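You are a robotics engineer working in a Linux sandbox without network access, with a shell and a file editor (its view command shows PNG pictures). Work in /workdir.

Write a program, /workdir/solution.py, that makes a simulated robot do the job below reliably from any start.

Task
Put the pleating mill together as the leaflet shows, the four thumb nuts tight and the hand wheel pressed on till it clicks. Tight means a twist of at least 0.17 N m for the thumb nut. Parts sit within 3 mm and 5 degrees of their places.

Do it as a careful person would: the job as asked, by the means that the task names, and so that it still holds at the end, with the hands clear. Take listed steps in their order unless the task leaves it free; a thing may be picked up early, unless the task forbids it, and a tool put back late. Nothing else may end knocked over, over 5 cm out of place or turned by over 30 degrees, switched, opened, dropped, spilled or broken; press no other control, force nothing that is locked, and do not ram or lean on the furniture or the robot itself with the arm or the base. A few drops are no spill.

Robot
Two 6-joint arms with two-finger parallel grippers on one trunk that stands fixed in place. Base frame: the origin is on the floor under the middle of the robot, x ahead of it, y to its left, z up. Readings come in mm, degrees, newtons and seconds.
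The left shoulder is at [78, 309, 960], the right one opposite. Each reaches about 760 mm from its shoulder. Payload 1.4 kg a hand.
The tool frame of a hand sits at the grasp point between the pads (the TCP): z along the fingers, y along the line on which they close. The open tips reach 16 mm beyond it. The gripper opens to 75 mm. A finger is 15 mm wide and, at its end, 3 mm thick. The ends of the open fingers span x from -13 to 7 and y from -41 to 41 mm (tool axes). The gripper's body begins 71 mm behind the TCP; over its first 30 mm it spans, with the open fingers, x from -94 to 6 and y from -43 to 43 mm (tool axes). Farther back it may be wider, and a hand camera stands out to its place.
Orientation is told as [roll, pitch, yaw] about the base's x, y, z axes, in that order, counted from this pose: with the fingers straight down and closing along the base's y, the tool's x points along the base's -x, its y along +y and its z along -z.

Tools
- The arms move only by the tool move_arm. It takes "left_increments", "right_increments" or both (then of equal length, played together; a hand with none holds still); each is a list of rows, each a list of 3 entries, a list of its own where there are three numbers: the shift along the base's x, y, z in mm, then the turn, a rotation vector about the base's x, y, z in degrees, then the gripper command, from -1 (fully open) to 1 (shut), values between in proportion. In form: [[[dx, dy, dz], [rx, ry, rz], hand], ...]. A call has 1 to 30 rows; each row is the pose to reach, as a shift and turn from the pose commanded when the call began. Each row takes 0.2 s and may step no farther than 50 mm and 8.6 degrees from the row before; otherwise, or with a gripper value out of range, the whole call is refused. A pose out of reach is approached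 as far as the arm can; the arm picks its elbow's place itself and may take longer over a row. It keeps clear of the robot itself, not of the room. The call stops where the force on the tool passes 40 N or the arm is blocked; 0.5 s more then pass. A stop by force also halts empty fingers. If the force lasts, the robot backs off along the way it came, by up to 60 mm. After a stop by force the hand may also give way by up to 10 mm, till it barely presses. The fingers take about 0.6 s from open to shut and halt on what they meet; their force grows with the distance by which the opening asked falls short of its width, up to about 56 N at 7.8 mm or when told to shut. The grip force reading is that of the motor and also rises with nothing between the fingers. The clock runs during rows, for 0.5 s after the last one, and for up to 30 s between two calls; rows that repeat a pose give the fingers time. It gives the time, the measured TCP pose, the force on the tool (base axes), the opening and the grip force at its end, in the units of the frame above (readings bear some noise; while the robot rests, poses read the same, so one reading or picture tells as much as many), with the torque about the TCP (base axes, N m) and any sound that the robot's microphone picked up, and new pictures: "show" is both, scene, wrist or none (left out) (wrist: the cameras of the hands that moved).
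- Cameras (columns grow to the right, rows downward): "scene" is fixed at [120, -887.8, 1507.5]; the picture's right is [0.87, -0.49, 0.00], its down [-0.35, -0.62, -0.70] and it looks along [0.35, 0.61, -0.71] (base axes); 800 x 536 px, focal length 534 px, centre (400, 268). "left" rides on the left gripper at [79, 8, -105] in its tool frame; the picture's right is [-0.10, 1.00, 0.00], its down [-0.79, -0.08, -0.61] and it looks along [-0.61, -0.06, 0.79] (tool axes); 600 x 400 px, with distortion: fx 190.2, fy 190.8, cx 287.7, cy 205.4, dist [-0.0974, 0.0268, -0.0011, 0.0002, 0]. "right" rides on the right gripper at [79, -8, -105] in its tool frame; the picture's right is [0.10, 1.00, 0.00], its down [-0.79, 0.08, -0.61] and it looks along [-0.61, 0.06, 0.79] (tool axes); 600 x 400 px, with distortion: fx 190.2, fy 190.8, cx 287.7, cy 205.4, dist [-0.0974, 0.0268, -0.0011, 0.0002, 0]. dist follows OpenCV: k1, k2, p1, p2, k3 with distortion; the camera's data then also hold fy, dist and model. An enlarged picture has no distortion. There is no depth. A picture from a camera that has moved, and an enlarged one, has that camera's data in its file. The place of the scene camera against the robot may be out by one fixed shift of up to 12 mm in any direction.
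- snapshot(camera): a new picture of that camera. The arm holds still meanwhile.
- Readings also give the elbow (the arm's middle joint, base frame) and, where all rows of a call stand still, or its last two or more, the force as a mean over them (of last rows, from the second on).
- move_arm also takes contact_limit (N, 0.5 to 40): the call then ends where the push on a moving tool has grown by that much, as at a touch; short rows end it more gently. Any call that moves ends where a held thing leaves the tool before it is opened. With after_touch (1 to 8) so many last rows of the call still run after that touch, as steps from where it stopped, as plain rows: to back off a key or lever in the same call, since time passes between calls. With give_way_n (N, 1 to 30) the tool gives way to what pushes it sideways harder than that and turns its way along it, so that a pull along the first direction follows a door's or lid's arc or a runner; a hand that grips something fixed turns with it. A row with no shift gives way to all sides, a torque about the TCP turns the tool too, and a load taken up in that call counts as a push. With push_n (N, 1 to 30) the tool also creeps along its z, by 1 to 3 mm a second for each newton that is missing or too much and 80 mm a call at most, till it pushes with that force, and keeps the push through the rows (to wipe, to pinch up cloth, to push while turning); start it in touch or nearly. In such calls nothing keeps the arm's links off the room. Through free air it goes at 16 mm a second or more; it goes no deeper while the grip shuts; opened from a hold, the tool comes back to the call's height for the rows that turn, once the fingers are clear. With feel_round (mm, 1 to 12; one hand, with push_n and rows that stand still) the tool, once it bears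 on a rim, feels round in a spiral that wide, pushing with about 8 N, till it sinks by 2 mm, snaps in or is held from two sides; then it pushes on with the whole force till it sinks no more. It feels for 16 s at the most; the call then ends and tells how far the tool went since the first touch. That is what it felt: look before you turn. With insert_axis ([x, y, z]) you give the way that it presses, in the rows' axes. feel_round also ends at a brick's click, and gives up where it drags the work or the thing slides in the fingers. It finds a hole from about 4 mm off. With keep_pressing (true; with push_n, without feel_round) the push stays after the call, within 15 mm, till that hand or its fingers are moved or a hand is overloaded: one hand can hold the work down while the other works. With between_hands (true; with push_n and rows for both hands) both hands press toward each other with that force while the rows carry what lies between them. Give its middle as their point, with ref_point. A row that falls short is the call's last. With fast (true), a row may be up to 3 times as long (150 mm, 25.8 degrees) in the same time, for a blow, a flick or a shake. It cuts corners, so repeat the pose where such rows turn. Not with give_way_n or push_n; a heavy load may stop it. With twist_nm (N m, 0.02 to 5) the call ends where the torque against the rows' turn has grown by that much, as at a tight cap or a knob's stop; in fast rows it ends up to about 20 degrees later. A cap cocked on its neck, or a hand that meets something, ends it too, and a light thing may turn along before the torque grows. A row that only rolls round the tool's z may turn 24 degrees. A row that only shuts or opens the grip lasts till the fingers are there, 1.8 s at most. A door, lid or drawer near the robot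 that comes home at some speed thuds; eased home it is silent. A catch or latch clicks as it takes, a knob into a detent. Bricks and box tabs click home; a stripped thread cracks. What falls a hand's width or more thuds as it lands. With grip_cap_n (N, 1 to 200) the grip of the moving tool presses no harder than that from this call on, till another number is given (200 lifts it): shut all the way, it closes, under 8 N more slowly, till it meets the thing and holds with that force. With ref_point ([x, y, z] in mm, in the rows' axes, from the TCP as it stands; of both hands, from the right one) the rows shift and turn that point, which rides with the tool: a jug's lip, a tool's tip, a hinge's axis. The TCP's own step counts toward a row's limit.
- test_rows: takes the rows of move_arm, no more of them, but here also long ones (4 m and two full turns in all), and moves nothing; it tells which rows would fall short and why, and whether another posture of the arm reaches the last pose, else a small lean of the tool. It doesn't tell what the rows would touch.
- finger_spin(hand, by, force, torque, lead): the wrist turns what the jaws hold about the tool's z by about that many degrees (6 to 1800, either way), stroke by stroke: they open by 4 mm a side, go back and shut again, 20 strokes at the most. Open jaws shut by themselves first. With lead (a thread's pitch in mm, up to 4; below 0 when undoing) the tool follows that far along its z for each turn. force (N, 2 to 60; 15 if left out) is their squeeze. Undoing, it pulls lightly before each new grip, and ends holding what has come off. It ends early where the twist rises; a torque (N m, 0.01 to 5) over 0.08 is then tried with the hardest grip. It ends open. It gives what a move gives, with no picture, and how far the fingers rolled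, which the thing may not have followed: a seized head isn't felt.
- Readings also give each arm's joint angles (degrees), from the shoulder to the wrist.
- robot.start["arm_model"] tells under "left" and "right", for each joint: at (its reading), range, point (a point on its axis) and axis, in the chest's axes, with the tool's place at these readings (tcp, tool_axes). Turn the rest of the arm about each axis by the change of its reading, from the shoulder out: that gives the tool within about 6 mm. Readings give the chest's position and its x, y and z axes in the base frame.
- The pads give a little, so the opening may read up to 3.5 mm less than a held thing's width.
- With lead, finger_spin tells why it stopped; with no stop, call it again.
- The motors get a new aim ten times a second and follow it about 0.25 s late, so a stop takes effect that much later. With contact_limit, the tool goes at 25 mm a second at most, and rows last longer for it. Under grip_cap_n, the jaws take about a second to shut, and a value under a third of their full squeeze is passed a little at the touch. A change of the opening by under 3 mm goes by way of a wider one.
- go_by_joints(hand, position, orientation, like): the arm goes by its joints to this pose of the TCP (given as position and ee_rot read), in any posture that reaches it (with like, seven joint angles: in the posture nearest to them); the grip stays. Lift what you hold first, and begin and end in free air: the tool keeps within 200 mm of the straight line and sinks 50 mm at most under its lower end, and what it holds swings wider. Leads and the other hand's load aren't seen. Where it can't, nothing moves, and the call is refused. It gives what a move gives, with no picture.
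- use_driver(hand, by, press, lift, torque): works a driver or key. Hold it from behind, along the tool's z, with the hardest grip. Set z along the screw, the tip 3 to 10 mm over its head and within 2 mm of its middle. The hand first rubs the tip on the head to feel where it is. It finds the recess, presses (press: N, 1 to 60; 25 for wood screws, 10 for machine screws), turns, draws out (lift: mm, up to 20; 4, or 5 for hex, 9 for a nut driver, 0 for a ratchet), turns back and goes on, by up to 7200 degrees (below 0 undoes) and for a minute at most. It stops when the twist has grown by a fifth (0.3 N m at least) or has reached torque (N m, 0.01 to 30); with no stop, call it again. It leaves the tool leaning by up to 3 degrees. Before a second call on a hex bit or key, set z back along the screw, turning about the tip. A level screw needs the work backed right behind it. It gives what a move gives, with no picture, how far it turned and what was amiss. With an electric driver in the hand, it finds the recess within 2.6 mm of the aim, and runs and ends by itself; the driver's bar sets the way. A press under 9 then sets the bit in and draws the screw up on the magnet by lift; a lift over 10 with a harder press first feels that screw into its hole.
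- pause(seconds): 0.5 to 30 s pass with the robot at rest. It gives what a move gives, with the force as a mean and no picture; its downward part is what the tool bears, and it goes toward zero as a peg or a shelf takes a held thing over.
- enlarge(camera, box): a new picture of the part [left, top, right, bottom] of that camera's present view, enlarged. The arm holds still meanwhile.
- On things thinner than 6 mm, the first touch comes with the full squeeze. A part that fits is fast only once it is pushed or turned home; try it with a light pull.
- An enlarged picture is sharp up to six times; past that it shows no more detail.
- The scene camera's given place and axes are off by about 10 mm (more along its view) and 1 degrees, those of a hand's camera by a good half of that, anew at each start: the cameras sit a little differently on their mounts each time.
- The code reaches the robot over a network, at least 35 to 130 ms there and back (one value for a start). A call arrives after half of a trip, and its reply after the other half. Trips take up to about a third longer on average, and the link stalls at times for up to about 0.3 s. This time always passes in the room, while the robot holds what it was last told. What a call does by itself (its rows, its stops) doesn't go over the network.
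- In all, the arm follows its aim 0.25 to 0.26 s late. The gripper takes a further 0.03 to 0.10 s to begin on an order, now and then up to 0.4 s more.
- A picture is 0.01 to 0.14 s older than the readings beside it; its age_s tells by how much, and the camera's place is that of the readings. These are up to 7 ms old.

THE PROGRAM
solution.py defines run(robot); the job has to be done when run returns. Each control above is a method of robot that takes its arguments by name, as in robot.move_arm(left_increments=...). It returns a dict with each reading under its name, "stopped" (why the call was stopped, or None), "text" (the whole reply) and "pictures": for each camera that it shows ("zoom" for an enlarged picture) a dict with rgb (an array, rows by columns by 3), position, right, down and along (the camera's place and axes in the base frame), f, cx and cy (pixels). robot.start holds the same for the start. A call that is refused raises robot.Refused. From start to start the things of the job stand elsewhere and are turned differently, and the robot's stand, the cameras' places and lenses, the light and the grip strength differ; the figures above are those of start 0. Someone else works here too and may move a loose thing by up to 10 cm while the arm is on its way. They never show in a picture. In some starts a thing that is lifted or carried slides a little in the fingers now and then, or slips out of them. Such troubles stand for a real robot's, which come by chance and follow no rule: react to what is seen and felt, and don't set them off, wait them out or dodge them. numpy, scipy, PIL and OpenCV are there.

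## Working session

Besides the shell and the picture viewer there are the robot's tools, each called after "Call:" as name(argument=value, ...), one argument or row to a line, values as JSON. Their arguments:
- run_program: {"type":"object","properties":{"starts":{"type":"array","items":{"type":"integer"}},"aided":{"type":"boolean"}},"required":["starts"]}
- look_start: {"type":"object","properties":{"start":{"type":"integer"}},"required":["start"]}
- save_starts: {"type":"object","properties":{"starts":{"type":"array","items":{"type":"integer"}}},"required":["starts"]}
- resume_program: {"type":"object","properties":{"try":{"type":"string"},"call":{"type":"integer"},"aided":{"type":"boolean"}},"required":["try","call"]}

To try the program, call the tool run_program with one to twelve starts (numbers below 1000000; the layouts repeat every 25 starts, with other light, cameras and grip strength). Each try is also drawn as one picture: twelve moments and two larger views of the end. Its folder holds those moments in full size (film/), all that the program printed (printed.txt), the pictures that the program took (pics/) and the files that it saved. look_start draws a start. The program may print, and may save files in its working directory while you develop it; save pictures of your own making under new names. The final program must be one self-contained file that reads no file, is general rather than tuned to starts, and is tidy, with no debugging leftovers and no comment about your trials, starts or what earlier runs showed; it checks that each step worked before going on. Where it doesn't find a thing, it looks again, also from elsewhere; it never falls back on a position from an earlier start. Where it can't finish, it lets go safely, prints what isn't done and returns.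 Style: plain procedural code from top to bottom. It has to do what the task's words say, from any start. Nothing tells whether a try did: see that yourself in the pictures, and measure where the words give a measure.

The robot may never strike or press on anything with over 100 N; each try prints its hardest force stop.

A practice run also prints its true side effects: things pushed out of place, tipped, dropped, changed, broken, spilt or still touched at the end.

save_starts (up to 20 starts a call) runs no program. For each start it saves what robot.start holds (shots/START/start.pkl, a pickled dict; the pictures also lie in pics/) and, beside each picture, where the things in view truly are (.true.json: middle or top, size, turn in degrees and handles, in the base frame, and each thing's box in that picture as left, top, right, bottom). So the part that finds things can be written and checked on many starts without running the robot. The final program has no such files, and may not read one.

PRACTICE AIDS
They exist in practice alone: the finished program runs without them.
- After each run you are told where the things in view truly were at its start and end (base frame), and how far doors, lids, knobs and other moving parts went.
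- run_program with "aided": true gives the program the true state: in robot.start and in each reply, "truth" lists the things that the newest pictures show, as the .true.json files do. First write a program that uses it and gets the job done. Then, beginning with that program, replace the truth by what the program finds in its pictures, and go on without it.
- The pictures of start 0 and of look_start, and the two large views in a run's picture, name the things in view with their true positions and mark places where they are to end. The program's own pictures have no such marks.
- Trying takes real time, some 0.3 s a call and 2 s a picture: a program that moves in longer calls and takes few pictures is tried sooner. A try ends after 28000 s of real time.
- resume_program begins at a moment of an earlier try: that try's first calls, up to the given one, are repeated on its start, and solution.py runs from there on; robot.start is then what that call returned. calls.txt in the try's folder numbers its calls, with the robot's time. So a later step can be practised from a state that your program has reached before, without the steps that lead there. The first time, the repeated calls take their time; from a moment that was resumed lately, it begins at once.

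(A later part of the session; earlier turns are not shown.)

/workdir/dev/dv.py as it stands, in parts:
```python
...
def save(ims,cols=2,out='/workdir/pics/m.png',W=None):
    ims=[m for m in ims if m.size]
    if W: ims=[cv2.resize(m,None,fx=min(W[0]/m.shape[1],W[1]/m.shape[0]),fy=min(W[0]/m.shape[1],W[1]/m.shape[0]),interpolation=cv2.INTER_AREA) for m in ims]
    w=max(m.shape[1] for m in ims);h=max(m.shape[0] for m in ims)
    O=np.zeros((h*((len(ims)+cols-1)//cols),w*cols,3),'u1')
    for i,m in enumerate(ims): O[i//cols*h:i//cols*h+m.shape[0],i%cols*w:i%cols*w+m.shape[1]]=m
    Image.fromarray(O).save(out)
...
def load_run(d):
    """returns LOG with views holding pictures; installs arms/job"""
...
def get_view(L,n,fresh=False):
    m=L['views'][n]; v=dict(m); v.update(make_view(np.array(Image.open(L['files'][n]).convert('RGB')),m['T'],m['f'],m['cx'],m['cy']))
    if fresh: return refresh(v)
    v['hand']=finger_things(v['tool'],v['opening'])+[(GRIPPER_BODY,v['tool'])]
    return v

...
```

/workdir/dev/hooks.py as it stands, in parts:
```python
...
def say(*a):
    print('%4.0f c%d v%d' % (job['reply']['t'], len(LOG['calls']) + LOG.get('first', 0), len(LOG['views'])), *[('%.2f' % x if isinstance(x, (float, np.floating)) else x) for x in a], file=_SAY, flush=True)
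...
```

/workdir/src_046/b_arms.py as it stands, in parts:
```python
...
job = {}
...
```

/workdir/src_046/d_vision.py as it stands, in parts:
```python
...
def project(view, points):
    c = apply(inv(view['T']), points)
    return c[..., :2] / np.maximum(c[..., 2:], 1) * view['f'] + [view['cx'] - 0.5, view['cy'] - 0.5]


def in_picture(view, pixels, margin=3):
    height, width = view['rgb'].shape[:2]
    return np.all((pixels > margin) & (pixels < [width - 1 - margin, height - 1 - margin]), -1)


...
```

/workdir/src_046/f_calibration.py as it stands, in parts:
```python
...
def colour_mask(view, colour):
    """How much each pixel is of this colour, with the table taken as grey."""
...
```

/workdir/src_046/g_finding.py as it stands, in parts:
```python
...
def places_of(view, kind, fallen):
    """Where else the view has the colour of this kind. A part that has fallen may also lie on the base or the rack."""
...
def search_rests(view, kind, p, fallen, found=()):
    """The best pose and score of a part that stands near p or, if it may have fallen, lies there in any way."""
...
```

```bash
cd /workdir; cat dev/show.py; python dev/show.py 046_start342 310 318 320 361 2>&1 | tail -3; grep -h ' ON ' runs/046_*/say.txt runs/045_*/say.txt | awk '{$1="";$2="";$3="";print}' | cut -c1-90 | awk 'NR<=130'
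```

```text
"""python dev/show.py RUN n n n ... [raw] : views with the last fits drawn (v numbers as in say.txt, i.e. 1-based)"""
exec(open('/workdir/dev/dv.py').read())
d=glob.glob('/workdir/runs/%s*'%sys.argv[1])[0]; L=load_run(d); ims=[]
for a in sys.argv[2:]:
    if not a.isdigit(): continue
    v=get_view(L,int(a)-1); last={}
    for name,T,s,T0 in v.get('fits',[]): last[name]=T
    img=draw(v,[] if 'raw' in sys.argv else [(SHAPES[k],T) for k,T in last.items()],sc=2)
    cv2.putText(img,a,(8,40),0,1.3,(255,0,0),3); ims.append(img)
n=len(ims); save(ims,1 if n==1 else 2 if n<=4 else 3,W=(1000,660) if n==1 else (660,440) if n<=4 else (480,320))
   ON [-0.98 -0.77 0.83 -0.49 0.37 0.26] [0.38]
   ON [-0.03 -0.04 -0.13 -1.45 0.4 -0.03] [0.14]
   ON [-0.18 -0.38 0.3 -0.37 0.5 0.21] [0.19]
   ON [ 0.87 -0.22 -0.13 -0.52 -0.22 -0.05] [0.76]
   ON [ 0.35 0.14 -0.18 0.09 0.03 -0.08] [0.02]
   ON [-0.15 -1.44 0.96 -1.35 -0.07 -0.4 ] [0.27]
   ON [ 1.08 1.03 -1.4 -0.05 -0.03 0.18] [0.01]
   ON [ 0.13 -0.45 0. -0.55 -0.11 -0.21] [0.3]
   ON [-1.4 0.09 0.15 -0.21 0.64 -0.33] [0.58]
   ON [-0.07 0.33 -0.2 -0.49 0.01 -0.05] [0.1]
   ON [ 0.19 0.32 2.51 -0.12 -0.24 -0.19] [2.45]
   ON [ 0.76 -0.31 2.56 0.2 -0.18 0.3 ] [2.64 0.83]
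   ON [ 0.87 -0.01 2.55 -0.04 0.28 -0.57] [2.68 0.63 0.24]
   ON [ 0.42 -0.44 -0.06 -0.82 -0.11 0.24] [0.47]
   ON [-0.4 -0.24 0.17 -0.08 0.48 -0.27] [0.07]
   ON [ 2.49 1.52 0.87 0.17 -0.33 -0.18] [2.78]
   ON [-0.28 -1.36 -0.13 -0.75 0.22 -0.21] [0.63 3.24]
   ON [ 0.47 -0.03 -0.21 -0.34 0.14 0.01] [0.36]
   ON [-0.55 -1.42 0.28 -0.95 -0.14 -0.49] [0.9]
   ON [-0.23 -0.83 0.36 -1.02 -0.24 -0.46] [0.29]
   ON [ 0.08 -0.3 0.05 -0.8 -0.58 0.06] [0.18]
   ON [-0.27 -0.2 -0.06 -0.18 -0.51 0.29] [0.34]
   ON [-0.03 -0.48 0.84 0.18 -0.15 0.09] [0.39]
   ON [ 0.08 -0.84 0.19 -1.18 0.25 0.04] [0.24]
   ON [ 0.05 -0.82 0.11 -0.59 -0.01 -0.09] [0.39]
   ON [ 0.04 0.14 -0.61 -0.89 0.42 -0.09] [0.4]
   ON [ 1.06 -2.76 2.24 -3.94 -2.94 -0.06] [1.18]
   ON [-0.02 -0.92 0.19 -2.89 -1.71 -0.19] [0.69 0.29]
   ON [ 0.29 -2.49 0.9 -2.54 -0.05 -0.24] [0.2]
   ON [ 0.16 0.44 -0.45 -0.5 -0.41 -0.12] [0.28]
   ON [ 0.39 0.44 -0.61 -0.14 -0.55 0.14] [0.66]
   ON [ 0.26 0.15 -0.55 0.15 -0.25 0.23] [0.54]
   ON [ 1.09 -0.05 -0.38 -0.35 0.45 -0.62] [1.13]
   ON [ 0.45 -0.39 -0.04 -0.36 -0.05 0.01] [0.54]
   ON [ 0.42 0.51 -0.41 -0.03 0.35 -0.11] [0.46]
   ON [ 0.3 0.49 -1.52 -0.17 -0.15 -0.06] [0.83]
   ON [ 0.03 -0.13 -0.37 -0.82 -0.09 0.15] [0.38]
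   ON [ 0.13 -0.37 -0.44 -0.33 -0.12 0.08] [0.59]
   ON [ 0.57 -0.07 0.6 -0.27 -0.41 -0.3 ] [0.45]
   ON [-0.16 -1.78 0.91 -3.75 -2.16 -0.37] [1.05]
   ON [-0.59 -0.97 0.13 -0.76 -0.23 0.07] [1. 0.19]
   ON [ 0.07 0.75 -0.67 -0.13 -0.15 0.11] [0.05]
   ON [-0.5 -0.21 -0.67 0.1 -0.09 0.07] [0.81]
   ON [-0.31 0.12 -0.35 0.01 -0.05 0.56] [0.19]
   ON [-1.13 -0.3 -1.19 -0.36 0.26 -0.23] [1.28]
   ON [-0.7 -0.97 -0.05 -0.79 0.1 -0.15] [0.86]
   ON [-0.45 -0.74 -0.94 -0.42 -0.5 -0.12] [1.28]
   ON [-1.1 -0.9 0.18 -0.52 -0.06 0.17] [1.36]
   ON [-1.32 -0.47 -0.2 -0.24 0.27 -0.17] [1.4 0.05]
   ON [-0.36 0.61 -0.44 -0.3 -0.38 -0.14] [0.33]
   ON [-0.06 0.19 0.05 -0.32 -0.3 0.17] [0.15]
   ON [-0.39 0.77 -0.86 -0.64 -0.18 -0.17] [0.39]
   ON [-0.42 0.04 0.11 -0.17 -0.4 0.09] [0.42]
   ON [-0. -0.9 3.59 0.07 -0.27 0.12] [1.79]
   ON [ 0.92 -0.39 3.49 -0.02 -0.66 -0.13] [1.74 1.05]
   ON [ 0.99 -2.47 2.91 -0.34 -0.09 -0.14] [0.44 1.85 2.02]
   ON [-1.36 1.53 3.78 0.07 -0.02 -0.07] [3.99 2.26 2.54 4.12]
   ON [ 1.33 0.6 3.43 -0.04 -0.14 0.05] [2.53 1.95 0.98 2.9 2.61]
   ON [ 1.11 -2.24 2.7 -0.37 -0. 0. ] [0.25 1.9 1.96 0.22 4.11 2.78]
   ON [-0.11 0.17 -0.32 -0.35 0.36 -0.15] [0.25]
   ON [ 0.03 -0.29 -0.42 -0.29 0.28 -0.06] [0.51]
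   ON [-0.61 -0.24 -0.61 -0.43 0.1 -0.35] [0.87]
   ON [-0.7 -0.12 -0.93 -0. -0.43 0.02] [0.72]
   ON [-0.18 -0.84 0.41 -1.28 0.24 -0.24] [0.2]
   ON [-0.08 1.07 0.31 -0.73 -0.27 0.03] [1.]
   ON [ 0.08 0.15 -0.07 -3.74 -2.11 -0.24] [0.15]
   ON [-0.2 0.3 -0.44 -0.49 -0.26 -0.05] [0.05 0.17]
   ON [ 1.22 -0.42 -0.64 -0.03 -0.19 -0.08] [1.44]
   ON [ 0.8 -0.3 -0.49 0.11 -0.36 0.14] [0.98 0.46]
   ON [ 1.2 -0.12 -0.4 -0.34 -0.05 0.03] [1.26]
   ON [ 0.02 -0.27 0.17 -0.42 0.12 -0.1 ] [0.04]
   ON [ 1.11 0.52 -0.32 -0.74 -0.31 0.09] [1.22]
   ON [ 4.39 -0.34 1.8 -0.29 -1.19 -0.09] [3.47]
   ON [ 6.55 -1.77 3.1 -1.64 -2.82 -0.1 ] [4.65 1.35]
   ON [ 1.52 -0.73 0.96 -2.71 -1.92 0.34] [0.9 2.57 3.67]
   ON [-0.43 1.11 -1.2 -0.03 -0.3 0.47] [0.6]
   ON [-0.74 -0.44 0.07 -0.17 0.03 -0.38] [0.8]
   ON [-1.48 -1.02 -0.44 0.27 -0.27 0.21] [1.82]
   ON [-0.69 -0.36 -0.68 -0.44 0.04 -0.06] [0.82 1.04]
   ON [ 0.74 -0.79 0.48 -0.09 -0.19 0. ] [0.7]
   ON [-0.38 0.78 -0.45 -0.58 -0.07 0.27] [0.44]
   ON [ 0.04 -0. -0.02 -0.37 -0.09 0.21] [0.04]
   ON [ 1.36 -0.45 -0.51 -0.27 -0.36 0.17] [1.51]
   ON [-0.94 0.34 -1.47 0.62 0.52 -0.14] [0.52 1.77]
   ON [-0.41 0.71 -0.61 -0.09 -0.16 0.04] [0.36]
   ON [ 1.21 0.65 -0.95 -1.03 0.31 0. ] [1.23]
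   ON [-0.34 1.05 -1.18 -0.25 0.17 0.12] [0.29]
   ON [ 0.75 0.51 -0.38 -0.3 -0.36 0.27] [0.95]
   ON [ 0.23 1.35 -1.53 0.19 -0.05 0.28] [0.88]
   ON [ 2.14 2.33 1.33 -0.01 0.03 0.25] [2.91]
   ON [ 2.4 0.87 0.83 -0.17 0.02 0.15] [2.57 1.14]
   ON [ 2.52 0.53 1.68 -0.14 -0.66 0.02] [3.07 0.76 0.67]
   ON [-0.1 -0.84 0.74 -0.78 0.41 0.17] [0.37 2.51 2.35 2.81]
   ON [-0.2 -0.86 -0.6 -0.42 0.24 0.05] [0.99]
   ON [-0.41 -0.3 -0.5 -0.09 -0.03 -0.29] [0.71]
   ON [-0.7 -0.66 -0.37 -0.33 -0.33 0.37] [1.02]
   ON [ 0.01 -1.47 0.41 -1.31 -0.25 -0.13] [0.23]
   ON [-0.04 -1.8 1.15 -3.2 0.63 -0.34] [0.39]
   ON [-0.22 0.79 -0.11 -0.11 -0.37 0.08] [0.6]
   ON [-0.64 0.17 -0.36 0.11 -0.27 -0.08] [0.48]
   ON [-0.27 -0.7 0.72 -0.43 0.27 -0.12] [0.38]
   ON [ 0.47 -0.65 0.19 -1.14 0.71 0.35] [0.71]
   ON [ 1.22 0.81 -0.25 -1.05 0.54 0.23] [1.06]
   ON [-0.33 -0.02 0.03 -0.46 -0.1 -0.14] [0.31]
   ON [ 0.09 0.43 -0.49 -0.35 -0.03 0.12] [0.24]
   ON [-0.09 -0.67 0.44 -0.55 0.34 -0.28] [0.06]
   ON [ 0.06 0.58 -0.93 -0.13 -0.18 0.16] [0.36]
   ON [-0.98 0.37 -1.8 0.33 0.3 0.07] [0.65]
```

View /workdir/pics/m.png

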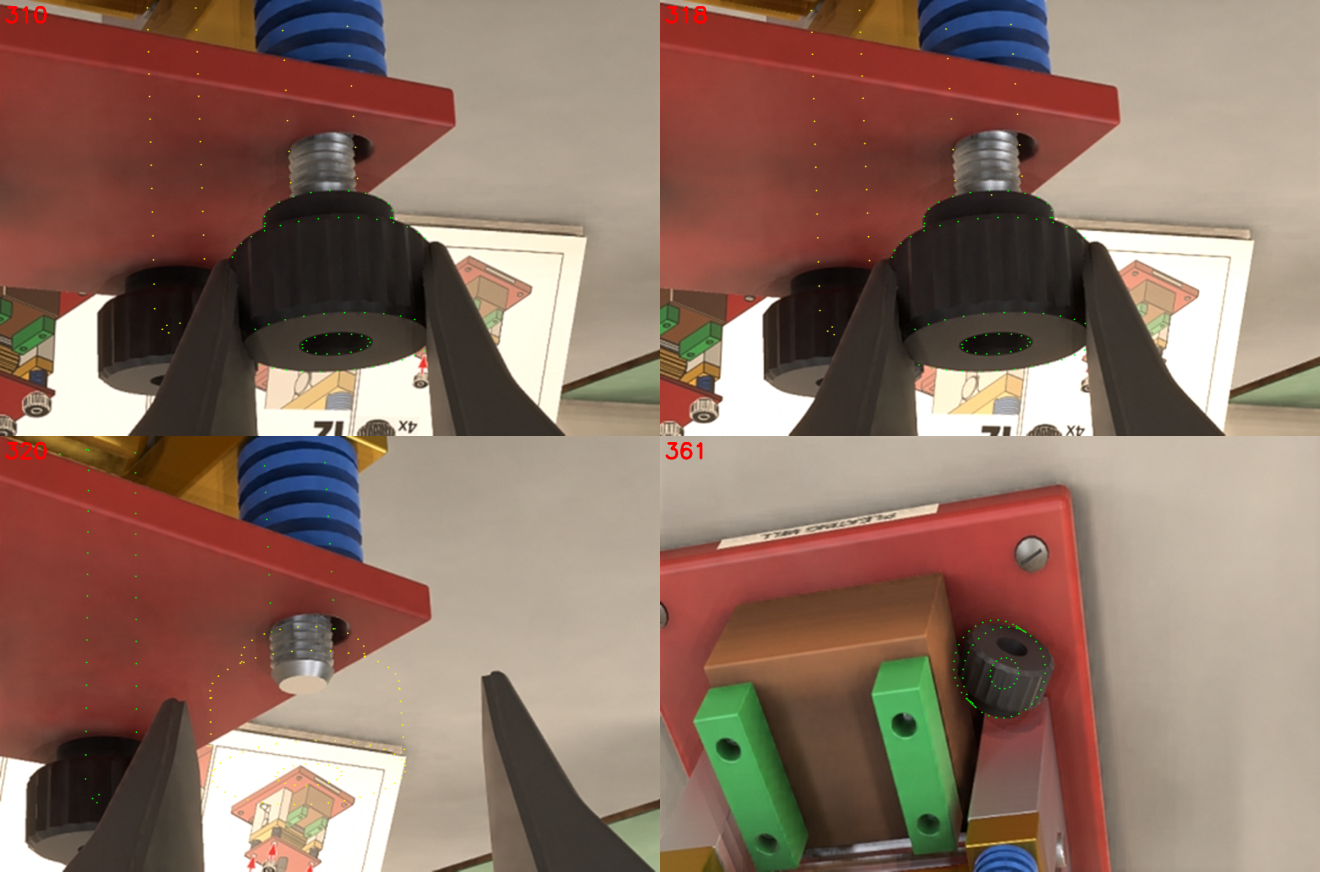

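```bash
cd /workdir; awk '/MARK hand wheel/{n++} n>=1' runs/046_start348/say.txt | grep -v ' mill \|  down' | cut -c1-200 | awk 'NR<=75'; echo ...; awk '/MARK hand wheel/{n++} n>=1' runs/046_start348/say.txt | grep 'PLAN\|WHEEL\|shut\|ASIDE' | cut -c1-190 | tail -42
```

```text
1811 c1067 v335 MARK hand wheel
1811 c1067 v335 PLAN hand wheel right False 6.42 18.00 [-1.12  0.    5.46] [(array([ 531.9 , -373.23,  750.73]), 4, 30), (array([392.27, -48.  , 745.45]), 4, 87)] [38. 30.]
1823 c1070 v336 recheck hand wheel [ 1.76  1.36 -2.82  0.01  0.   -0.08] 0.73 [0.73 1.   1.  ]
1825 c1072 v337 recheck hand wheel [ 0.38 -0.32  0.56  0.03 -0.    0.04] 0.59 [0.59 1.   1.  ]
1828 c1073 v337 at grasp [-0.31 -0.45 -0.2   0.08 -0.16 -0.25] [0.2, 0.4, 0.5]
1829 c1074 v337 shut 17.50 57.80
1831 c1075 v337 lifted [-0.9  -0.38 25.99]
1831 c1076 v338 held 4 0 [ 0.65 -0.24  1.93  0.31  0.   -0.51] 0.64
1831 c1076 v338 held 4 26 [ 0.65 -0.24  1.93  0.31  0.   -0.51] 0.64
1837 c1077 v338 ASIDE
1838 c1079 v338 !! move_arm stopped in row 1 (right hand): the held thing left the tool; the commanded pose is now the measured one None
1839 c1079 v338 STOPPED stopped in row 1 (right hand): the held thing left the tool; the commanded pose is now the measured one
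1839 c1079 v338 opened [0.  0.1 0.2]
1842 c1080 v338 forget hand wheel [394.14 -46.18 773.2 ]
1845 c1083 v339 candidate hand wheel [392.17 -90.11 729.06] 0.77
1845 c1084 v340 confirm hand wheel [391.97 -90.21 729.4 ] (0, -1, 0) -80.01 0.60 [0.56 1.   1.  ]
1854 c1086 v340 STOPPED out of reach
1863 c1092 v342 candidate rack [ 592.96 -348.73  720.78] 0.51
1863 c1093 v343 confirm rack [ 590.56 -348.76  721.8 ] (0, 0, 1) 15.83 0.47 [0.46 0.92 1.  ]
1863 c1093 v343 PLAN hand wheel left False 14.47 40.60 [ 0.   -9.94  6.4 ] [(array([395.35, -84.78, 739.35]), 36, 30), (array([387.19, -20.42, 751.28]), 34, 121)] [60.6 52.6]
1878 c1097 v344 recheck hand wheel [ 5.42 -1.55 -1.97  0.    2.11  0.02] 0.80 [0.8 1.  1. ]
1880 c1099 v345 recheck hand wheel [-1.42  1.78  2.32  0.    1.21  0.  ] 0.81 [0.81 1.   1.  ]
1889 c1103 v345 at grasp [ 1.1  -0.21 -1.3   0.22 -0.04  0.18] [-1.1, 0.6, 1.2]
1890 c1104 v345 shut 40.30 60.30
1892 c1105 v345 lifted [-2.82  1.63 23.01]
1892 c1106 v346 held 4 0 [-0.87  0.14  0.01 -0.06  0.    0.21] 0.75
1892 c1106 v346 held 4 26 [-0.87  0.14  0.01 -0.06  0.    0.21] 0.75
1899 c1108 v347 held 0 0 [-0.02 -0.   -0.01 -0.01  0.    0.01] 0.66
1899 c1108 v347 held 4 26 [-0.02  0.04  0.02  0.1   0.   -0.16] 0.67
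1903 c1110 v347 put [-1.06  1.22  0.6  -0.01 -0.1  -0.28]
1904 c1111 v347 opened [ 0.54 -0.18  0.58]
1906 c1112 v347 PLAN hand wheel right True 4.77 40.60 [  0.   -11.11   6.51] [(array([379.52, -14.59, 746.5 ]), 44, 64), (array([ 505.13, -258.14,  761.07]), 45, 33)] [60.6 48.6]
1918 c1115 v348 recheck hand wheel [-9.23 -0.5   2.56 -0.06 -0.    2.72] 0.73 [0.73 1.   1.  ]
1921 c1117 v349 recheck hand wheel [ 0.64  1.29 -0.09 -0.05 -0.    0.54] 0.63 [0.63 1.   1.  ]
1928 c1120 v349 at grasp [ 0.18  0.62 -0.46 -0.   -0.1  -0.03] [-0.3, 0.3, 0.8]
1929 c1121 v349 shut 40.50 59.90
1931 c1122 v349 lifted [-0.28 -0.64 26.76]
1931 c1123 v350 held 4 0 [-0.93 -0.28  1.21 -0.07 -0.   -0.07] 0.65
1931 c1123 v350 held 4 26 [-0.93 -0.28  1.21 -0.07 -0.   -0.07] 0.65
1942 c1128 v352 held 0 0 [-0.02 -0.03 -0.17 -0.01 -0.   -0.01] 0.59
1942 c1128 v352 held 4 26 [-0.01 -0.03 -0.18 -0.05 -0.01 -0.05] 0.59
1944 c1131 v354 held 0 0 [-0.04  0.    0.12 -0.01 -0.   -0.02] 0.54
1944 c1131 v354 held 4 26 [-0.07 -0.    0.16 -0.09 -0.01 -0.09] 0.55
1944 c1131 v354 line up [ 0.31 -1.07 -0.08  0.15  0.09 -0.16] 0.34
1947 c1134 v356 held 0 0 [-0.04  0.   -0.02 -0.01 -0.   -0.01] 0.53
1947 c1134 v356 held 4 26 [-0.06 -0.    0.01 -0.11 -0.01 -0.11] 0.53
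1947 c1134 v356 WHEEL [  0.61 -11.73  -4.16  -1.56   0.15  -1.14] [6.0, -5.4, -2.8]
1950 c1136 v357 drift 2.87
1952 c1139 v359 held 0 0 [ 0.01 -0.01  0.07 -0.    0.   -0.  ] 0.55
1952 c1139 v359 held 4 26 [-0.01 -0.01  0.1  -0.02  0.   -0.02] 0.55
1952 c1139 v359 line up [-1.07  1.44 -0.69  0.03 -0.03  0.19] 1.29
1959 c1144 v361 held 0 0 [ 0.01  0.01 -0.08 -0.01 -0.   -0.01] 0.55
1959 c1144 v361 held 4 26 [ 0.    0.   -0.06 -0.14  0.   -0.15] 0.55
1959 c1144 v361 WHEEL [  0.78 -11.65  -2.54  -1.41   0.32  -1.27] [2.0, -3.6, 0.1]
1962 c1147 v363 held 0 0 [-0.01 -0.01  0.09 -0.    0.   -0.  ] 0.56
1962 c1147 v363 held 4 26 [-0.03 -0.01  0.11 -0.05  0.01 -0.05] 0.56
1962 c1147 v363 line up [-1.1   1.18  0.6  -0.07  0.12  0.22] 1.29
1969 c1152 v365 held 0 0 [ 0.03  0.01 -0.12 -0.01 -0.01 -0.01] 0.55
1969 c1152 v365 held 4 26 [ 0.03 -0.   -0.11 -0.12 -0.01 -0.12] 0.56
1969 c1152 v365 WHEEL [  1.38 -11.54  -1.56  -1.13   0.36  -1.24] [1.8, -3.3, -0.1]
1973 c1155 v367 held 0 0 [-0.02 -0.02  0.1  -0.01 -0.   -0.01] 0.55
1973 c1155 v367 held 4 26 [-0.05 -0.03  0.15 -0.06 -0.   -0.07] 0.55
1973 c1155 v367 line up [ 0.89  1.11  0.27 -0.14  0.14 -0.18] 0.95
1978 c1159 v369 held 0 0 [ 0.02  0.02 -0.1  -0.01 -0.   -0.01] 0.54
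1978 c1159 v369 held 4 26 [ 0.01  0.01 -0.07 -0.08  0.   -0.09] 0.54
1978 c1159 v369 WHEEL [  0.16 -11.41  -3.14  -1.08   0.17  -1.05] [0.6, -3.8, -0.3]
1981 c1162 v371 held 0 0 [-0.02 -0.01  0.1   0.    0.    0.  ] 0.54
1981 c1162 v371 held 4 26 [-0.03 -0.01  0.13  0.    0.01  0.  ] 0.54
1981 c1162 v371 line up [ 0.08  1.32  0.8  -0.07 -0.11  0.4 ] 0.85
1984 c1165 v373 held 0 0 [ 0.03  0.01 -0.11 -0.01 -0.01 -0.01] 0.56
1984 c1165 v373 held 4 26 [ 0.02  0.   -0.1  -0.1  -0.01 -0.11] 0.56
1984 c1165 v373 WHEEL [  1.75 -11.52  -1.16  -1.44   0.34  -0.8 ] [1.8, -3.5, -0.8]
1987 c1168 v375 held 0 0 [-0.   -0.    0.06 -0.02 -0.   -0.02] 0.54
1987 c1168 v375 held 4 26 [-0.03 -0.01  0.1  -0.19 -0.01 -0.19] 0.55
1987 c1168 v375 line up [-1.41  0.91  0.4  -0.16  0.05 -0.29] 1.51
...
2642 c1650 v618 WHEEL [ -0.52 -11.08  -1.04  -1.28   0.54  -1.02] [1.5, -3.6, -0.8]
2653 c1658 v622 WHEEL [ -0.61 -11.19  -4.56  -1.41   0.26  -1.08] [2.6, -4.3, 0.0]
2659 c1664 v626 WHEEL [  2.89 -11.17  -3.11  -1.5    0.38  -1.46] [-1.0, -3.1, -0.4]
2669 c1672 v630 WHEEL [ -2.01 -11.14  -2.88  -1.54   0.33  -1.  ] [2.0, -4.5, -1.5]
2672 c1673 v630 ASIDE
2691 c1682 v632 PLAN hand wheel right True 4.77 40.60 [  0.   -11.11   6.51] [(array([380.12, -34.32, 748.05]), 44, 78), (array([ 505.13, -258.14,  761.07]), 45, 33)] [60.6 48.6]
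2705 c1690 v634 shut 40.40 59.60
2724 c1703 v641 WHEEL [  0.49 -11.38  -3.29  -0.93   0.24  -0.87] [1.8, -3.8, -0.9]
2732 c1710 v645 WHEEL [  1.37 -11.43  -2.51  -1.48   0.2   -1.07] [0.9, -3.8, -0.6]
2738 c1716 v649 WHEEL [  0.52 -11.36  -0.41  -1.26   0.3   -0.98] [0.7, -4.1, -0.2]
2750 c1725 v653 WHEEL [  0.04 -11.53  -4.21  -1.34  -0.09  -1.08] [1.7, -3.4, 0.0]
2756 c1731 v657 WHEEL [ -0.02 -11.49  -2.22  -1.64   0.43  -1.02] [1.9, -3.6, -1.8]
2767 c1739 v661 WHEEL [ -0.49 -11.49  -2.53  -1.45   0.41  -1.04] [1.2, -3.0, 0.1]
2775 c1746 v665 WHEEL [ -0.39 -11.36  -0.63  -1.08   0.38  -1.05] [0.1, -4.0, -1.0]
2785 c1754 v669 WHEEL [  0.24 -11.58  -5.46  -1.4    0.43  -1.1 ] [-0.9, -3.7, -0.3]
2795 c1762 v673 WHEEL [  3.85 -11.22  -2.62  -1.22  -0.16  -0.75] [-2.3, -2.8, 0.5]
2801 c1768 v677 WHEEL [ -0.79 -11.38  -2.57  -1.42   0.21  -1.25] [1.7, -4.0, -0.4]
2804 c1769 v677 ASIDE
2822 c1780 v681 PLAN hand wheel left False 14.46 40.60 [ 0.   -9.94  6.4 ] [(array([332.8 , -77.24, 738.86]), 36, 32), (array([387.19, -20.42, 751.28]), 34, 121)] [60.6 52.6]
2854 c1791 v683 shut 40.50 60.00
2872 c1800 v685 PLAN hand wheel right True 4.77 40.60 [  0.   -11.11   6.51] [(array([376.78, -15.05, 746.5 ]), 44, 63), (array([ 505.13, -258.14,  761.07]), 45, 33)] [60.6 48.6]
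2892 c1808 v687 shut 40.60 59.90
2915 c1823 v694 WHEEL [ -0.31 -11.79  -3.26  -1.47   0.42  -1.18] [1.3, -3.4, -0.9]
2921 c1829 v698 WHEEL [  0.41 -10.79   0.33  -1.14  -0.02  -0.97] [1.6, -3.2, 0.6]
2927 c1835 v702 WHEEL [ 0.4  -9.66  1.12 -0.82  0.3  -0.77] [0.6, -4.6, 0.8]
2932 c1841 v706 WHEEL [  0.5  -11.71  -3.08  -1.24   0.11  -1.29] [1.5, -3.5, -0.8]
2949 c1852 v710 WHEEL [  1.56 -11.21   0.19  -0.97   0.1   -1.49] [0.2, -3.8, 0.7]
2955 c1858 v714 WHEEL [  0.25 -10.03   0.61  -0.86  -0.15  -0.84] [2.0, -3.6, 0.4]
2966 c1866 v718 WHEEL [  0.47 -10.3    0.71  -1.12   0.34  -1.01] [0.7, -4.5, 0.9]
2971 c1872 v722 WHEEL [  0.11 -11.73  -4.46  -1.73  -0.11  -1.08] [-2.5, -4.6, 1.5]
2977 c1878 v726 WHEEL [  3.48 -11.62  -2.16  -1.38   0.09  -1.32] [-2.4, -3.4, 2.0]
2983 c1884 v730 WHEEL [ -1.39 -11.48  -2.31  -1.42   0.3   -1.18] [1.9, -5.3, -0.1]
2986 c1885 v730 ASIDE
3006 c1894 v732 PLAN hand wheel right True 4.77 40.60 [  0.   -11.11   6.51] [(array([383.8 ,  -8.93, 749.68]), 44, 52), (array([ 505.13, -258.14,  761.07]), 45, 33)] [60.6 48.6]
3017 c1901 v734 shut 40.70 60.00
3036 c1914 v741 WHEEL [ -1.08 -10.83  -1.24  -0.92   0.52  -1.15] [0.3, -3.5, -0.5]
3048 c1923 v745 WHEEL [  0.18 -10.28  -0.66  -0.65   0.48  -1.02] [1.4, -4.4, 0.8]
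3054 c1929 v749 WHEEL [ 0.11 -9.58  0.04 -0.95  0.43 -1.28] [2.2, -4.6, 0.8]
3060 c1935 v753 WHEEL [ -0.13 -10.54  -0.67  -0.95   0.36  -0.98] [0.8, -3.5, 1.3]
3068 c1942 v757 WHEEL [  0.47 -10.08  -0.31  -0.75   0.25  -1.25] [-1.0, -4.2, 1.6]
3078 c1950 v761 WHEEL [  0.4  -10.75  -0.03  -0.18   0.57  -0.95] [2.0, -3.8, -0.1]
3086 c1957 v765 WHEEL [-0.3  -0.63  0.97 -0.12  0.12 -0.02] [0.6, -1.2, -0.6]
```

```bash
cd /workdir; grep 'tray' runs/046_start344/say.txt | grep 'confirm\|doubtful\|recheck' | cut -c1-130 | awk '$6 ~ /^\[5[01]/ || $4!="confirm"' | head -40
```

```text
 276 c167 v82 doubtful tray [742.76 -78.69 745.19] 0.31
 862 c472 v190 doubtful tray [747.1  -56.92 745.  ] 0.30
1010 c533 v212 doubtful tray [ 725.41 -374.33  741.48] 0.29
1026 c536 v213 recheck tray [ 3.84 -9.22 -0.57 -0.02  0.   -0.34] 0.27 [0.45 1.   0.6 ]
1029 c538 v214 recheck tray [ 3.01  3.18  0.35  0.01 -0.01  5.07] 0.16 [0.19 1.   0.83]
1039 c541 v215 recheck tray [-2.58  7.43  0.2  -0.01 -0.01  6.93] 0.16 [0.21 1.   0.78]
1136 c592 v237 doubtful tray [737.03 -77.23 745.05] 0.27
1286 c651 v258 doubtful tray [ 726.16 -378.34  741.4 ] 0.25
1303 c655 v259 recheck tray [ 1.76  9.3   0.82 -0.01 -0.04  3.14] 0.25 [0.33 1.   0.77]
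1308 c658 v260 recheck tray [-2.46  7.44 -0.41  0.01  0.01  5.73] 0.09 [0.09 1.   0.94]
1407 c705 v278 doubtful tray [ 510.11 -505.99  719.81] 0.30
1420 c708 v279 recheck tray [-0.53  0.72 -1.76  0.11 -0.11  0.22] 0.40 [0.51 1.   0.79]
1423 c710 v280 recheck tray [-0.03  0.09 -0.19  0.11  0.08 -0.04] 0.32 [0.39 0.95 0.8 ]
```

```bash
cd /workdir; for d in runs/046_* runs/045_*; do echo $(basename $d) $(grep 'PLAN hand wheel' $d/say.txt | grep True | tail -1 | awk '{print $7,$9,$10}') $(grep -c WHEEL $d/say.txt) $(grep WHEEL $d/say.txt | head -5 | sed 's/.*WHEEL \[//; s/\].*//' | awk '{printf "(%.1f %.1f %.1f | %.1f %.1f) ",$1,$2,$3,$4,$6}'); done; sed -n '/^def follow/,/^def set_opening/p' src/b_arms.py; grep -n "hand wheel" -A8 src/e_parts.py | head -40
```

```text
046_start340 right 4.81 40.60 1 (-0.7 -0.4 0.8 | -0.7 -0.1)
046_start341 right 5.23 40.60 3 (-0.8 -11.1 -2.7 | -1.3 -0.7) (0.7 -9.8 0.5 | -1.1 -1.1) (-0.5 -2.8 0.7 | 0.1 -0.5)
046_start342 0
046_start343 right 5.23 40.60 1 (-0.1 0.6 0.3 | -0.4 -0.7)
046_start344 right 5.23 40.60 7 (-0.1 -10.7 0.1 | -0.9 -1.1) (-0.1 -11.1 -0.5 | -0.8 -1.2) (-0.2 -9.6 1.0 | -1.3 -1.5) (0.2 -10.3 0.4 | -0.7 -1.3) (0.1 -10.2 0.6 | -0.7 -1.1)
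046_start345 right 4.77 40.60 3 (0.4 -8.6 -1.1 | -0.4 -1.3) (0.8 -9.3 -0.7 | -0.4 -1.3) (0.7 -7.7 0.5 | -0.3 -1.1)
046_start346 right 4.77 40.60 1 (0.1 -0.7 0.8 | 0.1 -0.7)
046_start347 right 4.78 40.60 1 (-0.1 -2.6 0.8 | -0.1 -0.1)
046_start348 right 4.77 40.60 87 (0.6 -11.7 -4.2 | -1.6 -1.1) (0.8 -11.7 -2.5 | -1.4 -1.3) (1.4 -11.5 -1.6 | -1.1 -1.2) (0.2 -11.4 -3.1 | -1.1 -1.1) (1.8 -11.5 -1.2 | -1.4 -0.8)
046_start349 right 5.22 40.60 2 (0.6 -8.7 0.7 | -0.4 -0.2) (-0.2 -0.8 0.4 | 0.6 -0.8)
046_start352 right 4.78 40.60 6 (1.1 -9.3 -0.2 | -0.4 -0.7) (1.0 -9.1 0.1 | -1.2 -0.9) (-0.2 -10.6 -1.5 | -1.5 -0.9) (-0.3 -10.6 -2.5 | -1.3 -1.0) (0.7 -8.7 0.3 | -0.6 -1.1)
046_start355 right 5.65 40.60 13 (0.9 -9.2 0.2 | -0.7 -1.2) (0.3 -11.0 -3.2 | -1.3 -0.8) (0.8 -8.8 0.6 | -0.7 -1.2) (-0.5 -10.9 -3.5 | -1.6 -1.3) (0.9 -9.8 -0.2 | -0.5 -1.0)
045_start20 right 4.77 40.60 2 (-0.2 -10.1 0.9 | -0.3 -1.0) (1.0 -2.3 1.9 | -0.3 -0.3)
045_start21 0
045_start22 right 5.22 40.60 1 (-0.6 -1.6 -0.1 | 0.1 -0.1)
045_start23 0
045_start24 right 5.40 40.60 1 (1.6 -7.2 -0.2 | -0.2 -0.2)
045_start301 right 5.51 40.60 1 (0.5 -7.5 -0.1 | -0.5 -0.7)
045_start309 right 4.77 40.60 1 (0.6 -7.7 -0.6 | -0.2 -1.0)
045_start313 right 5.51 40.60 1 (1.0 -4.3 0.2 | -0.2 -0.3)
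045_start325 right 5.43 40.60 1 (0.4 -7.1 0.2 | -0.4 -0.7)
045_start327 0
045_start328 right 4.75 40.60 1 (0.7 -2.3 1.2 | 0.2 -0.5)
045_start330 0
def follow(hand, path, opening=None, trust=1.0, load=None, **options):
    """Takes the tool through the poses, one in each row; gives the reason if it was stopped.

    The next move counts from where the arm has come to rest (trust 1), from what it was told (trust 0, if
    something may hold it up) or from in between."""
    arm = arms[hand]
    joints = arm['read'] if arm['told'] is None else arm['told']
    aims, openings = [aim_for(hand, joints)], [None]
    arm.update(told=None, load=load or arm['load'])
    for T, width in zip(path, np.broadcast_to(arm['opening'] if opening is None else opening, len(path))):
        q = motor_joints(hand, T)
        arm['lag'], joints = np.clip(arm['lag'] + (q - joints) / 0.04, -1, 1), q
        last, aim = aims[-1], aim_for(hand, q)
        count = int(np.max(np.divide(distance(last, aim), [48, 8.3])) / (3 if options.get('fast') else 1)) + 1
        aims += [between(last, aim, (k + 1) / count) for k in range(count)]
        openings += [width] * count
    for first in range(0, len(aims) - 1, 30):
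        start, rows = aims[first], []
        for T, arm['opening'] in zip(aims[first + 1:first + 31], openings[first + 1:]):
            rows.append([(T[:3, 3] - start[:3, 3]).tolist(), turn_of(T[:3, :3] @ start[:3, :3].T).tolist(), grip_value(arm['opening'])])
        stopped = note(job['robot'].move_arm(**{hand + '_increments': rows}, show='none', **options))
        if stopped:
            say('STOPPED', stopped)  # dev
            return stopped
    arm['told'] = joints + trust * (arm['read'] - joints) if trust < 1 else None
    return None


def aimed_pose(hand):
    return tool_pose(hand) if arms[hand]['told'] is None else true_pose(hand, arms[hand]['told'])


def move(hand, poses, step=42.0, swing=7.0, **options):
    """Goes straight from pose to pose."""
    poses = [aimed_pose(hand)] + list(poses)
    return follow(hand, [T for A, B in zip(poses[:-1], poses[1:]) for T in straight(A, B, step, swing)], **options)


def set_opening(hand, opening, **options):
182:    'hand wheel': wheel_shape(),
183-}
184-FINGERS = {side: finger_shape(side) for side in (-1, 1)}
185-GRIPPER_BODY = block_shape([-94, -43, -92], [6, 43, -67])
186-PALMS = {hand: palm_shape(hand) for hand in HANDS}
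187-
188-
189-def finger_things(T, opening):
190-    return [(FINGERS[side], T @ pose([0, side * opening / 2, 0])) for side in (-1, 1)]
```

```bash
cd /workdir; grep 'tray' runs/046_start344/say.txt | grep 'confirm\|candidate' | grep '\[ *5[01][0-9]\.' | cut -c1-130 | head -14; python dev/show.py 046_start348 701 702 764 raw >/dev/null 2>&1; cp pics/m.png pics/wheel348.png; grep 'confirm tray' runs/046_start344/say.txt | grep '\[ *5[01][0-9]\.' | head -3 | awk '{print $3}'
```

```text
1349 c678 v268 candidate tray [ 510.53 -506.02  719.99] 0.55
1349 c679 v269 confirm tray [ 510.11 -505.99  719.81] (0, 0, 1) 171.95 0.30 [0.37 1.   0.9 ]
v269
```

```bash
cd /workdir; sed -n '/^def wheel_shape/,/^def /p' src/e_parts.py | head -30; sed -n 1,200p runs/046_start344/say.txt | grep 'tray' | cut -c1-120 | head -12; python dev/show.py 046_start344 268 269 >/dev/null 2>&1; python - <<'EOF'
from PIL import Image
a=Image.open('/workdir/pics/wheel348.png'); b=Image.open('/workdir/pics/m.png')
o=Image.new('RGB',(max(a.width,b.width),a.height+b.height)); o.paste(a,(0,0)); o.paste(b,(0,a.height)); o.save('/workdir/pics/m2.png')
EOF
```

```text
def wheel_shape():
    shape = new_shape()
    add_rod(shape, [0, -9, 0], 18, 20.5, axis=1, gap=2)
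    add_circle(shape, [0, 9, 0], 4.5, axis=1)
    return shape


def rack_shape():
  96 c64 v32 candidate tray [ 703.56 -379.24  719.97] 0.25
  96 c65 v33 confirm tray [ 704.08 -380.96  720.03] (0, 0, 1) 96.37 0.14 [0.18 1.   0.79]
  96 c65 v33 candidate tray [ 683.76 -122.73  719.98] 0.22
  96 c66 v34 confirm tray [ 680.94 -117.12  719.97] (0, 0, 1) 6.36 0.08 [0.14 1.   0.55]
 105 c74 v40 candidate tray [ 703.03 -173.25  719.91] 0.27
 105 c75 v41 confirm tray [ 700.07 -173.38  719.95] (0, 0, 1) 91.01 0.12 [0.21 1.   0.59]
 105 c75 v41 candidate tray [ 717.37 -375.06  719.92] 0.26
 105 c76 v42 confirm tray [ 715.24 -371.39  719.85] (0, 0, 1) 68.17 0.11 [0.14 1.   0.78]
 158 c111 v59 candidate tray [ 715.73 -378.68  719.87] 0.19
 158 c112 v60 confirm tray [ 713.81 -378.47  719.88] (0, 0, 1) 114.40 0.08 [0.11 1.   0.74]
 188 c126 v64 candidate tray [ 725.49 -373.77  741.49] 0.32
 188 c127 v65 confirm tray [ 740.46 -377.33  741.48] (0, 0, -1) 109.95 0.22 [0.39 1.   0.57]
```

View /workdir/pics/m2.png

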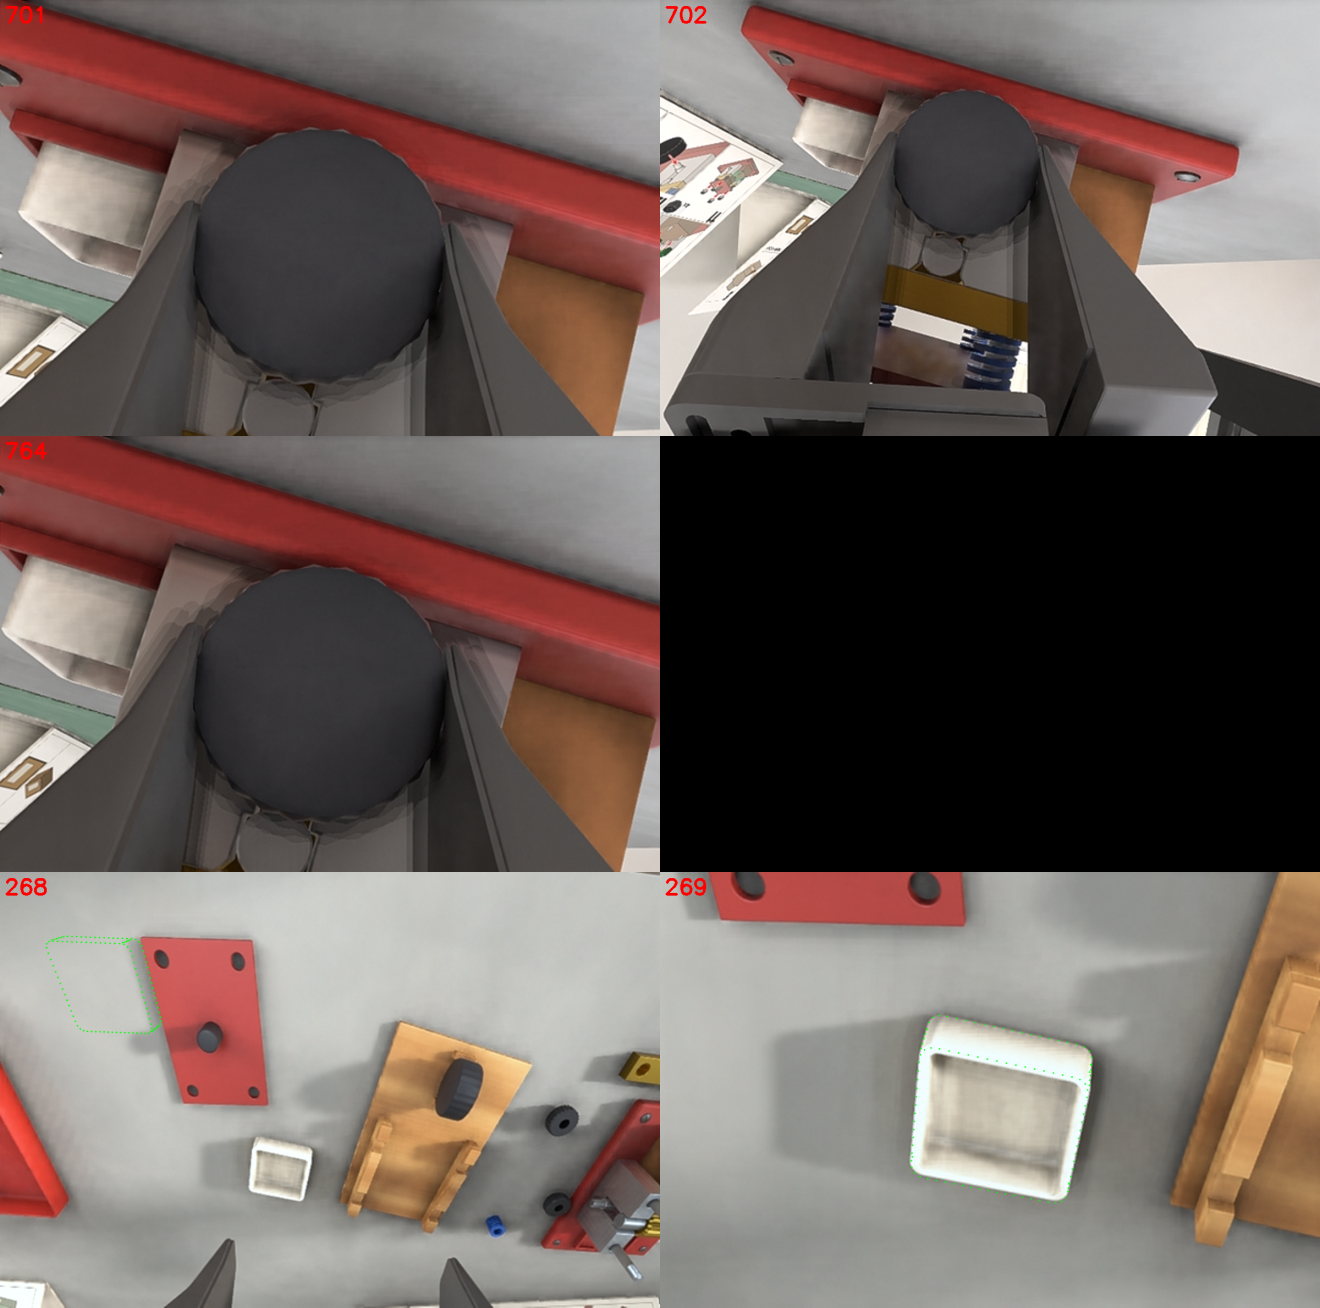

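```bash
cd /workdir; cat > /tmp/w.py <<'EOF'
import glob,re,numpy as np
AIMS=[(0,0),(0,0),(0.8,0),(-0.7,0),(0.4,0.8),(0.4,-0.8),(1.5,0),(-1.4,0),(0,1.5),(0,-1.5)]
R={}
P=[]
for d in sorted(glob.glob('/workdir/runs/04[2-6]_*/say.txt')):
    k=0
    for l in open(d):
        if 'PLAN hand wheel' in l: k=0
        if ' WHEEL ' in l:
            m=[float(x) for x in re.findall(r'-?\d+\.\d*',l.split('WHEEL')[1].split(']')[0])]
            R.setdefault(('348' in d,AIMS[k]),[]).append(m[:3]); k+=1
        if ' press ' in l: P.append((d.split('/')[-2],l.split('press')[1].strip()[:75]))
for k in sorted(R):
    a=np.array(R[k]); print(k[0],np.round(1.4*np.array(k[1]),1),len(a),'in',(a[:,1]>-8).sum(),'part',((a[:,1]<=-8)&(a[:,1]>-10.65)).sum(),'meanxz',a[:,[0,2]].mean(0).round(1))
a=np.vstack([R[k] for k in R]); print(a[a[:,1]>-5].mean(0),a[a[:,1]>-5].std(0))
for p in P:
    if p[0] in('046_start345','045_start301','045_start309','045_start24'): print(p)
EOF
python /tmp/w.py
```

```text
False [-2.  0.] 1 in 0 part 0 meanxz [ 1.5 -3.9]
False [-1.  0.] 5 in 0 part 2 meanxz [ 0.5 -2.7]
False [ 0.  -2.1] 1 in 0 part 0 meanxz [-2.2 -3.1]
False [0. 0.] 38 in 16 part 17 meanxz [0.4 0.2]
False [0.  2.1] 1 in 0 part 0 meanxz [ 1.9 -3.2]
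False [ 0.6 -1.1] 4 in 1 part 3 meanxz [-0.   0.5]
False [0.6 1.1] 4 in 0 part 4 meanxz [0.7 0.2]
False [1.1 0. ] 10 in 6 part 4 meanxz [0.1 0.7]
False [2.1 0. ] 3 in 2 part 1 meanxz [-0.1  1.2]
True [-2.  0.] 8 in 0 part 0 meanxz [ 0.7 -4.6]
True [-1.  0.] 9 in 0 part 1 meanxz [ 0.6 -3.1]
True [ 0.  -2.1] 8 in 0 part 0 meanxz [-1.5 -2.6]
True [0. 0.] 18 in 0 part 1 meanxz [ 0.4 -2.3]
True [0.  2.1] 8 in 0 part 0 meanxz [ 2.8 -2.5]
True [ 0.6 -1.1] 9 in 0 part 1 meanxz [-0.5 -1.5]
True [0.6 1.1] 9 in 0 part 1 meanxz [ 0.9 -1.6]
True [1.1 0. ] 9 in 0 part 2 meanxz [ 0.7 -0.9]
True [2.1 0. ] 9 in 1 part 1 meanxz [ 0.5 -0.2]
[ 0.06       -1.55333333  0.87190476] [0.55833937 1.37532796 0.63445979]
('045_start24', '3 [0. 0. 0.] [ 1.01  2.18  1.02  0.41  0.41 -0.18] [1.0, -4.7, -0.9] snap')
('045_start301', '3 [0. 0. 0.] [-0.61  2.15  0.79 -0.05  0.46 -0.41] [-1.1, -3.5, -0.6] snap')
('045_start309', '3 [0. 0. 0.] [ 0.88 -6.42  0.24 -0.    1.07 -1.94] [-1.3, -6.3, 2.0]')
('045_start309', '5 [0. 0. 0.] [ 0.37  2.69  1.24  0.52  0.34 -0.97] [-0.2, -4.6, 0.2] snap')
('046_start345', '3 [0. 0. 0.] [ 0.08  1.44  1.91 -0.03  0.77 -1.26] [-1.7, -3.7, 0.4] snap')
```

```bash
cd /workdir; sed -n '/^def colour_mask/,/^def [a-z_]*(.*):$/p' src/d_vision.py | head -40; sed -n '/^def peaks_on_plane/,/^$/p' src/*.py; cat > /tmp/t.py <<'EOF'
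exec(open('/workdir/dev/dv.py').read())
def say(*a): pass
L=load_run('runs/046_start344'); ims=[]
for n,m in enumerate(L['views'][:70]):
    if m['f']<420 and m['things'] and m['by']=='right':
        v=get_view(L,n); job['things']=v['things']
        u=project(v,np.array([[511,-505,731.]]))[0]
        if in_picture(v,u[None]).all():
            print(n,round(v['f']),u,[p[:2].round() for p in places_of(v,'tray',False)], search_rests(v,'tray',np.array([511,-505,720.]),False)[1])
            if len(ims)<4: ims+= [v['rgb'], np.uint8(np.repeat(colour_mask(v,'white')[...,None],3,2)*255)]
save(ims,2,W=(660,440))
EOF
python /tmp/t.py
```

```text
def peaks_on_plane(view, mask, height, radius, least, count):
    """The places at this height round which the mask is densest, and after them others that cover the rest of it."""
    xs, ys = np.arange(280, 765, 2.0), np.arange(-700, 500, 2.0)
    points, places = grid(xs, ys, [height]), []
    pixels = project(view, points)
    inside = in_picture(view, pixels, 0) & ((points - view['T'][:3, 3]) @ view['T'][:3, 2] > 20)
    plane = sample(mask.astype(np.float32), pixels.reshape(len(xs), len(ys), 2)) * inside.reshape(len(xs), len(ys))
    plane = cv2.GaussianBlur(plane, (0, 0), radius / 3, borderType=cv2.BORDER_CONSTANT)
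    merit = ((plane > least) * (plane + (plane >= cv2.dilate(plane, np.ones((int(radius) | 1,) * 2))))).ravel()
    while len(places) < count and merit.any():
        places.append(points[merit.argmax()])
        merit[norm(points - places[-1]) < 0.8 * radius] = 0
    return np.reshape(places, (-1, 3))

16 299 [54.19 42.84] [array([ 636., -476.]), array([ 720., -276.]), array([ 706., -154.])] 0.5102777018991638
26 346 [229.5   83.92] [array([ 516., -624.]), array([ 716., -264.]), array([ 630., -484.])] 0.5411360454910566
29 346 [255.54 267.54] [array([ 346., -480.]), array([ 674., -132.]), array([ 700., -376.])] 0.5520282077545002
56 346 [107.65 326.69] [array([ 346., -454.]), array([ 346., -284.]), array([ 500., -594.])] 0.5665385978881228
58 346 [395.27 164.25] [array([ 486., -636.]), array([ 712., -260.]), array([ 726., -376.])] 0.5685639679114016
62 346 [231.2   84.52] [array([ 516., -624.]), array([ 716., -266.]), array([ 630., -488.])] 0.5266495614199066
63 346 [255.01 268.6 ] [array([ 346., -482.]), array([ 674., -136.]), array([ 700., -376.])] 0.5482055922598144
```

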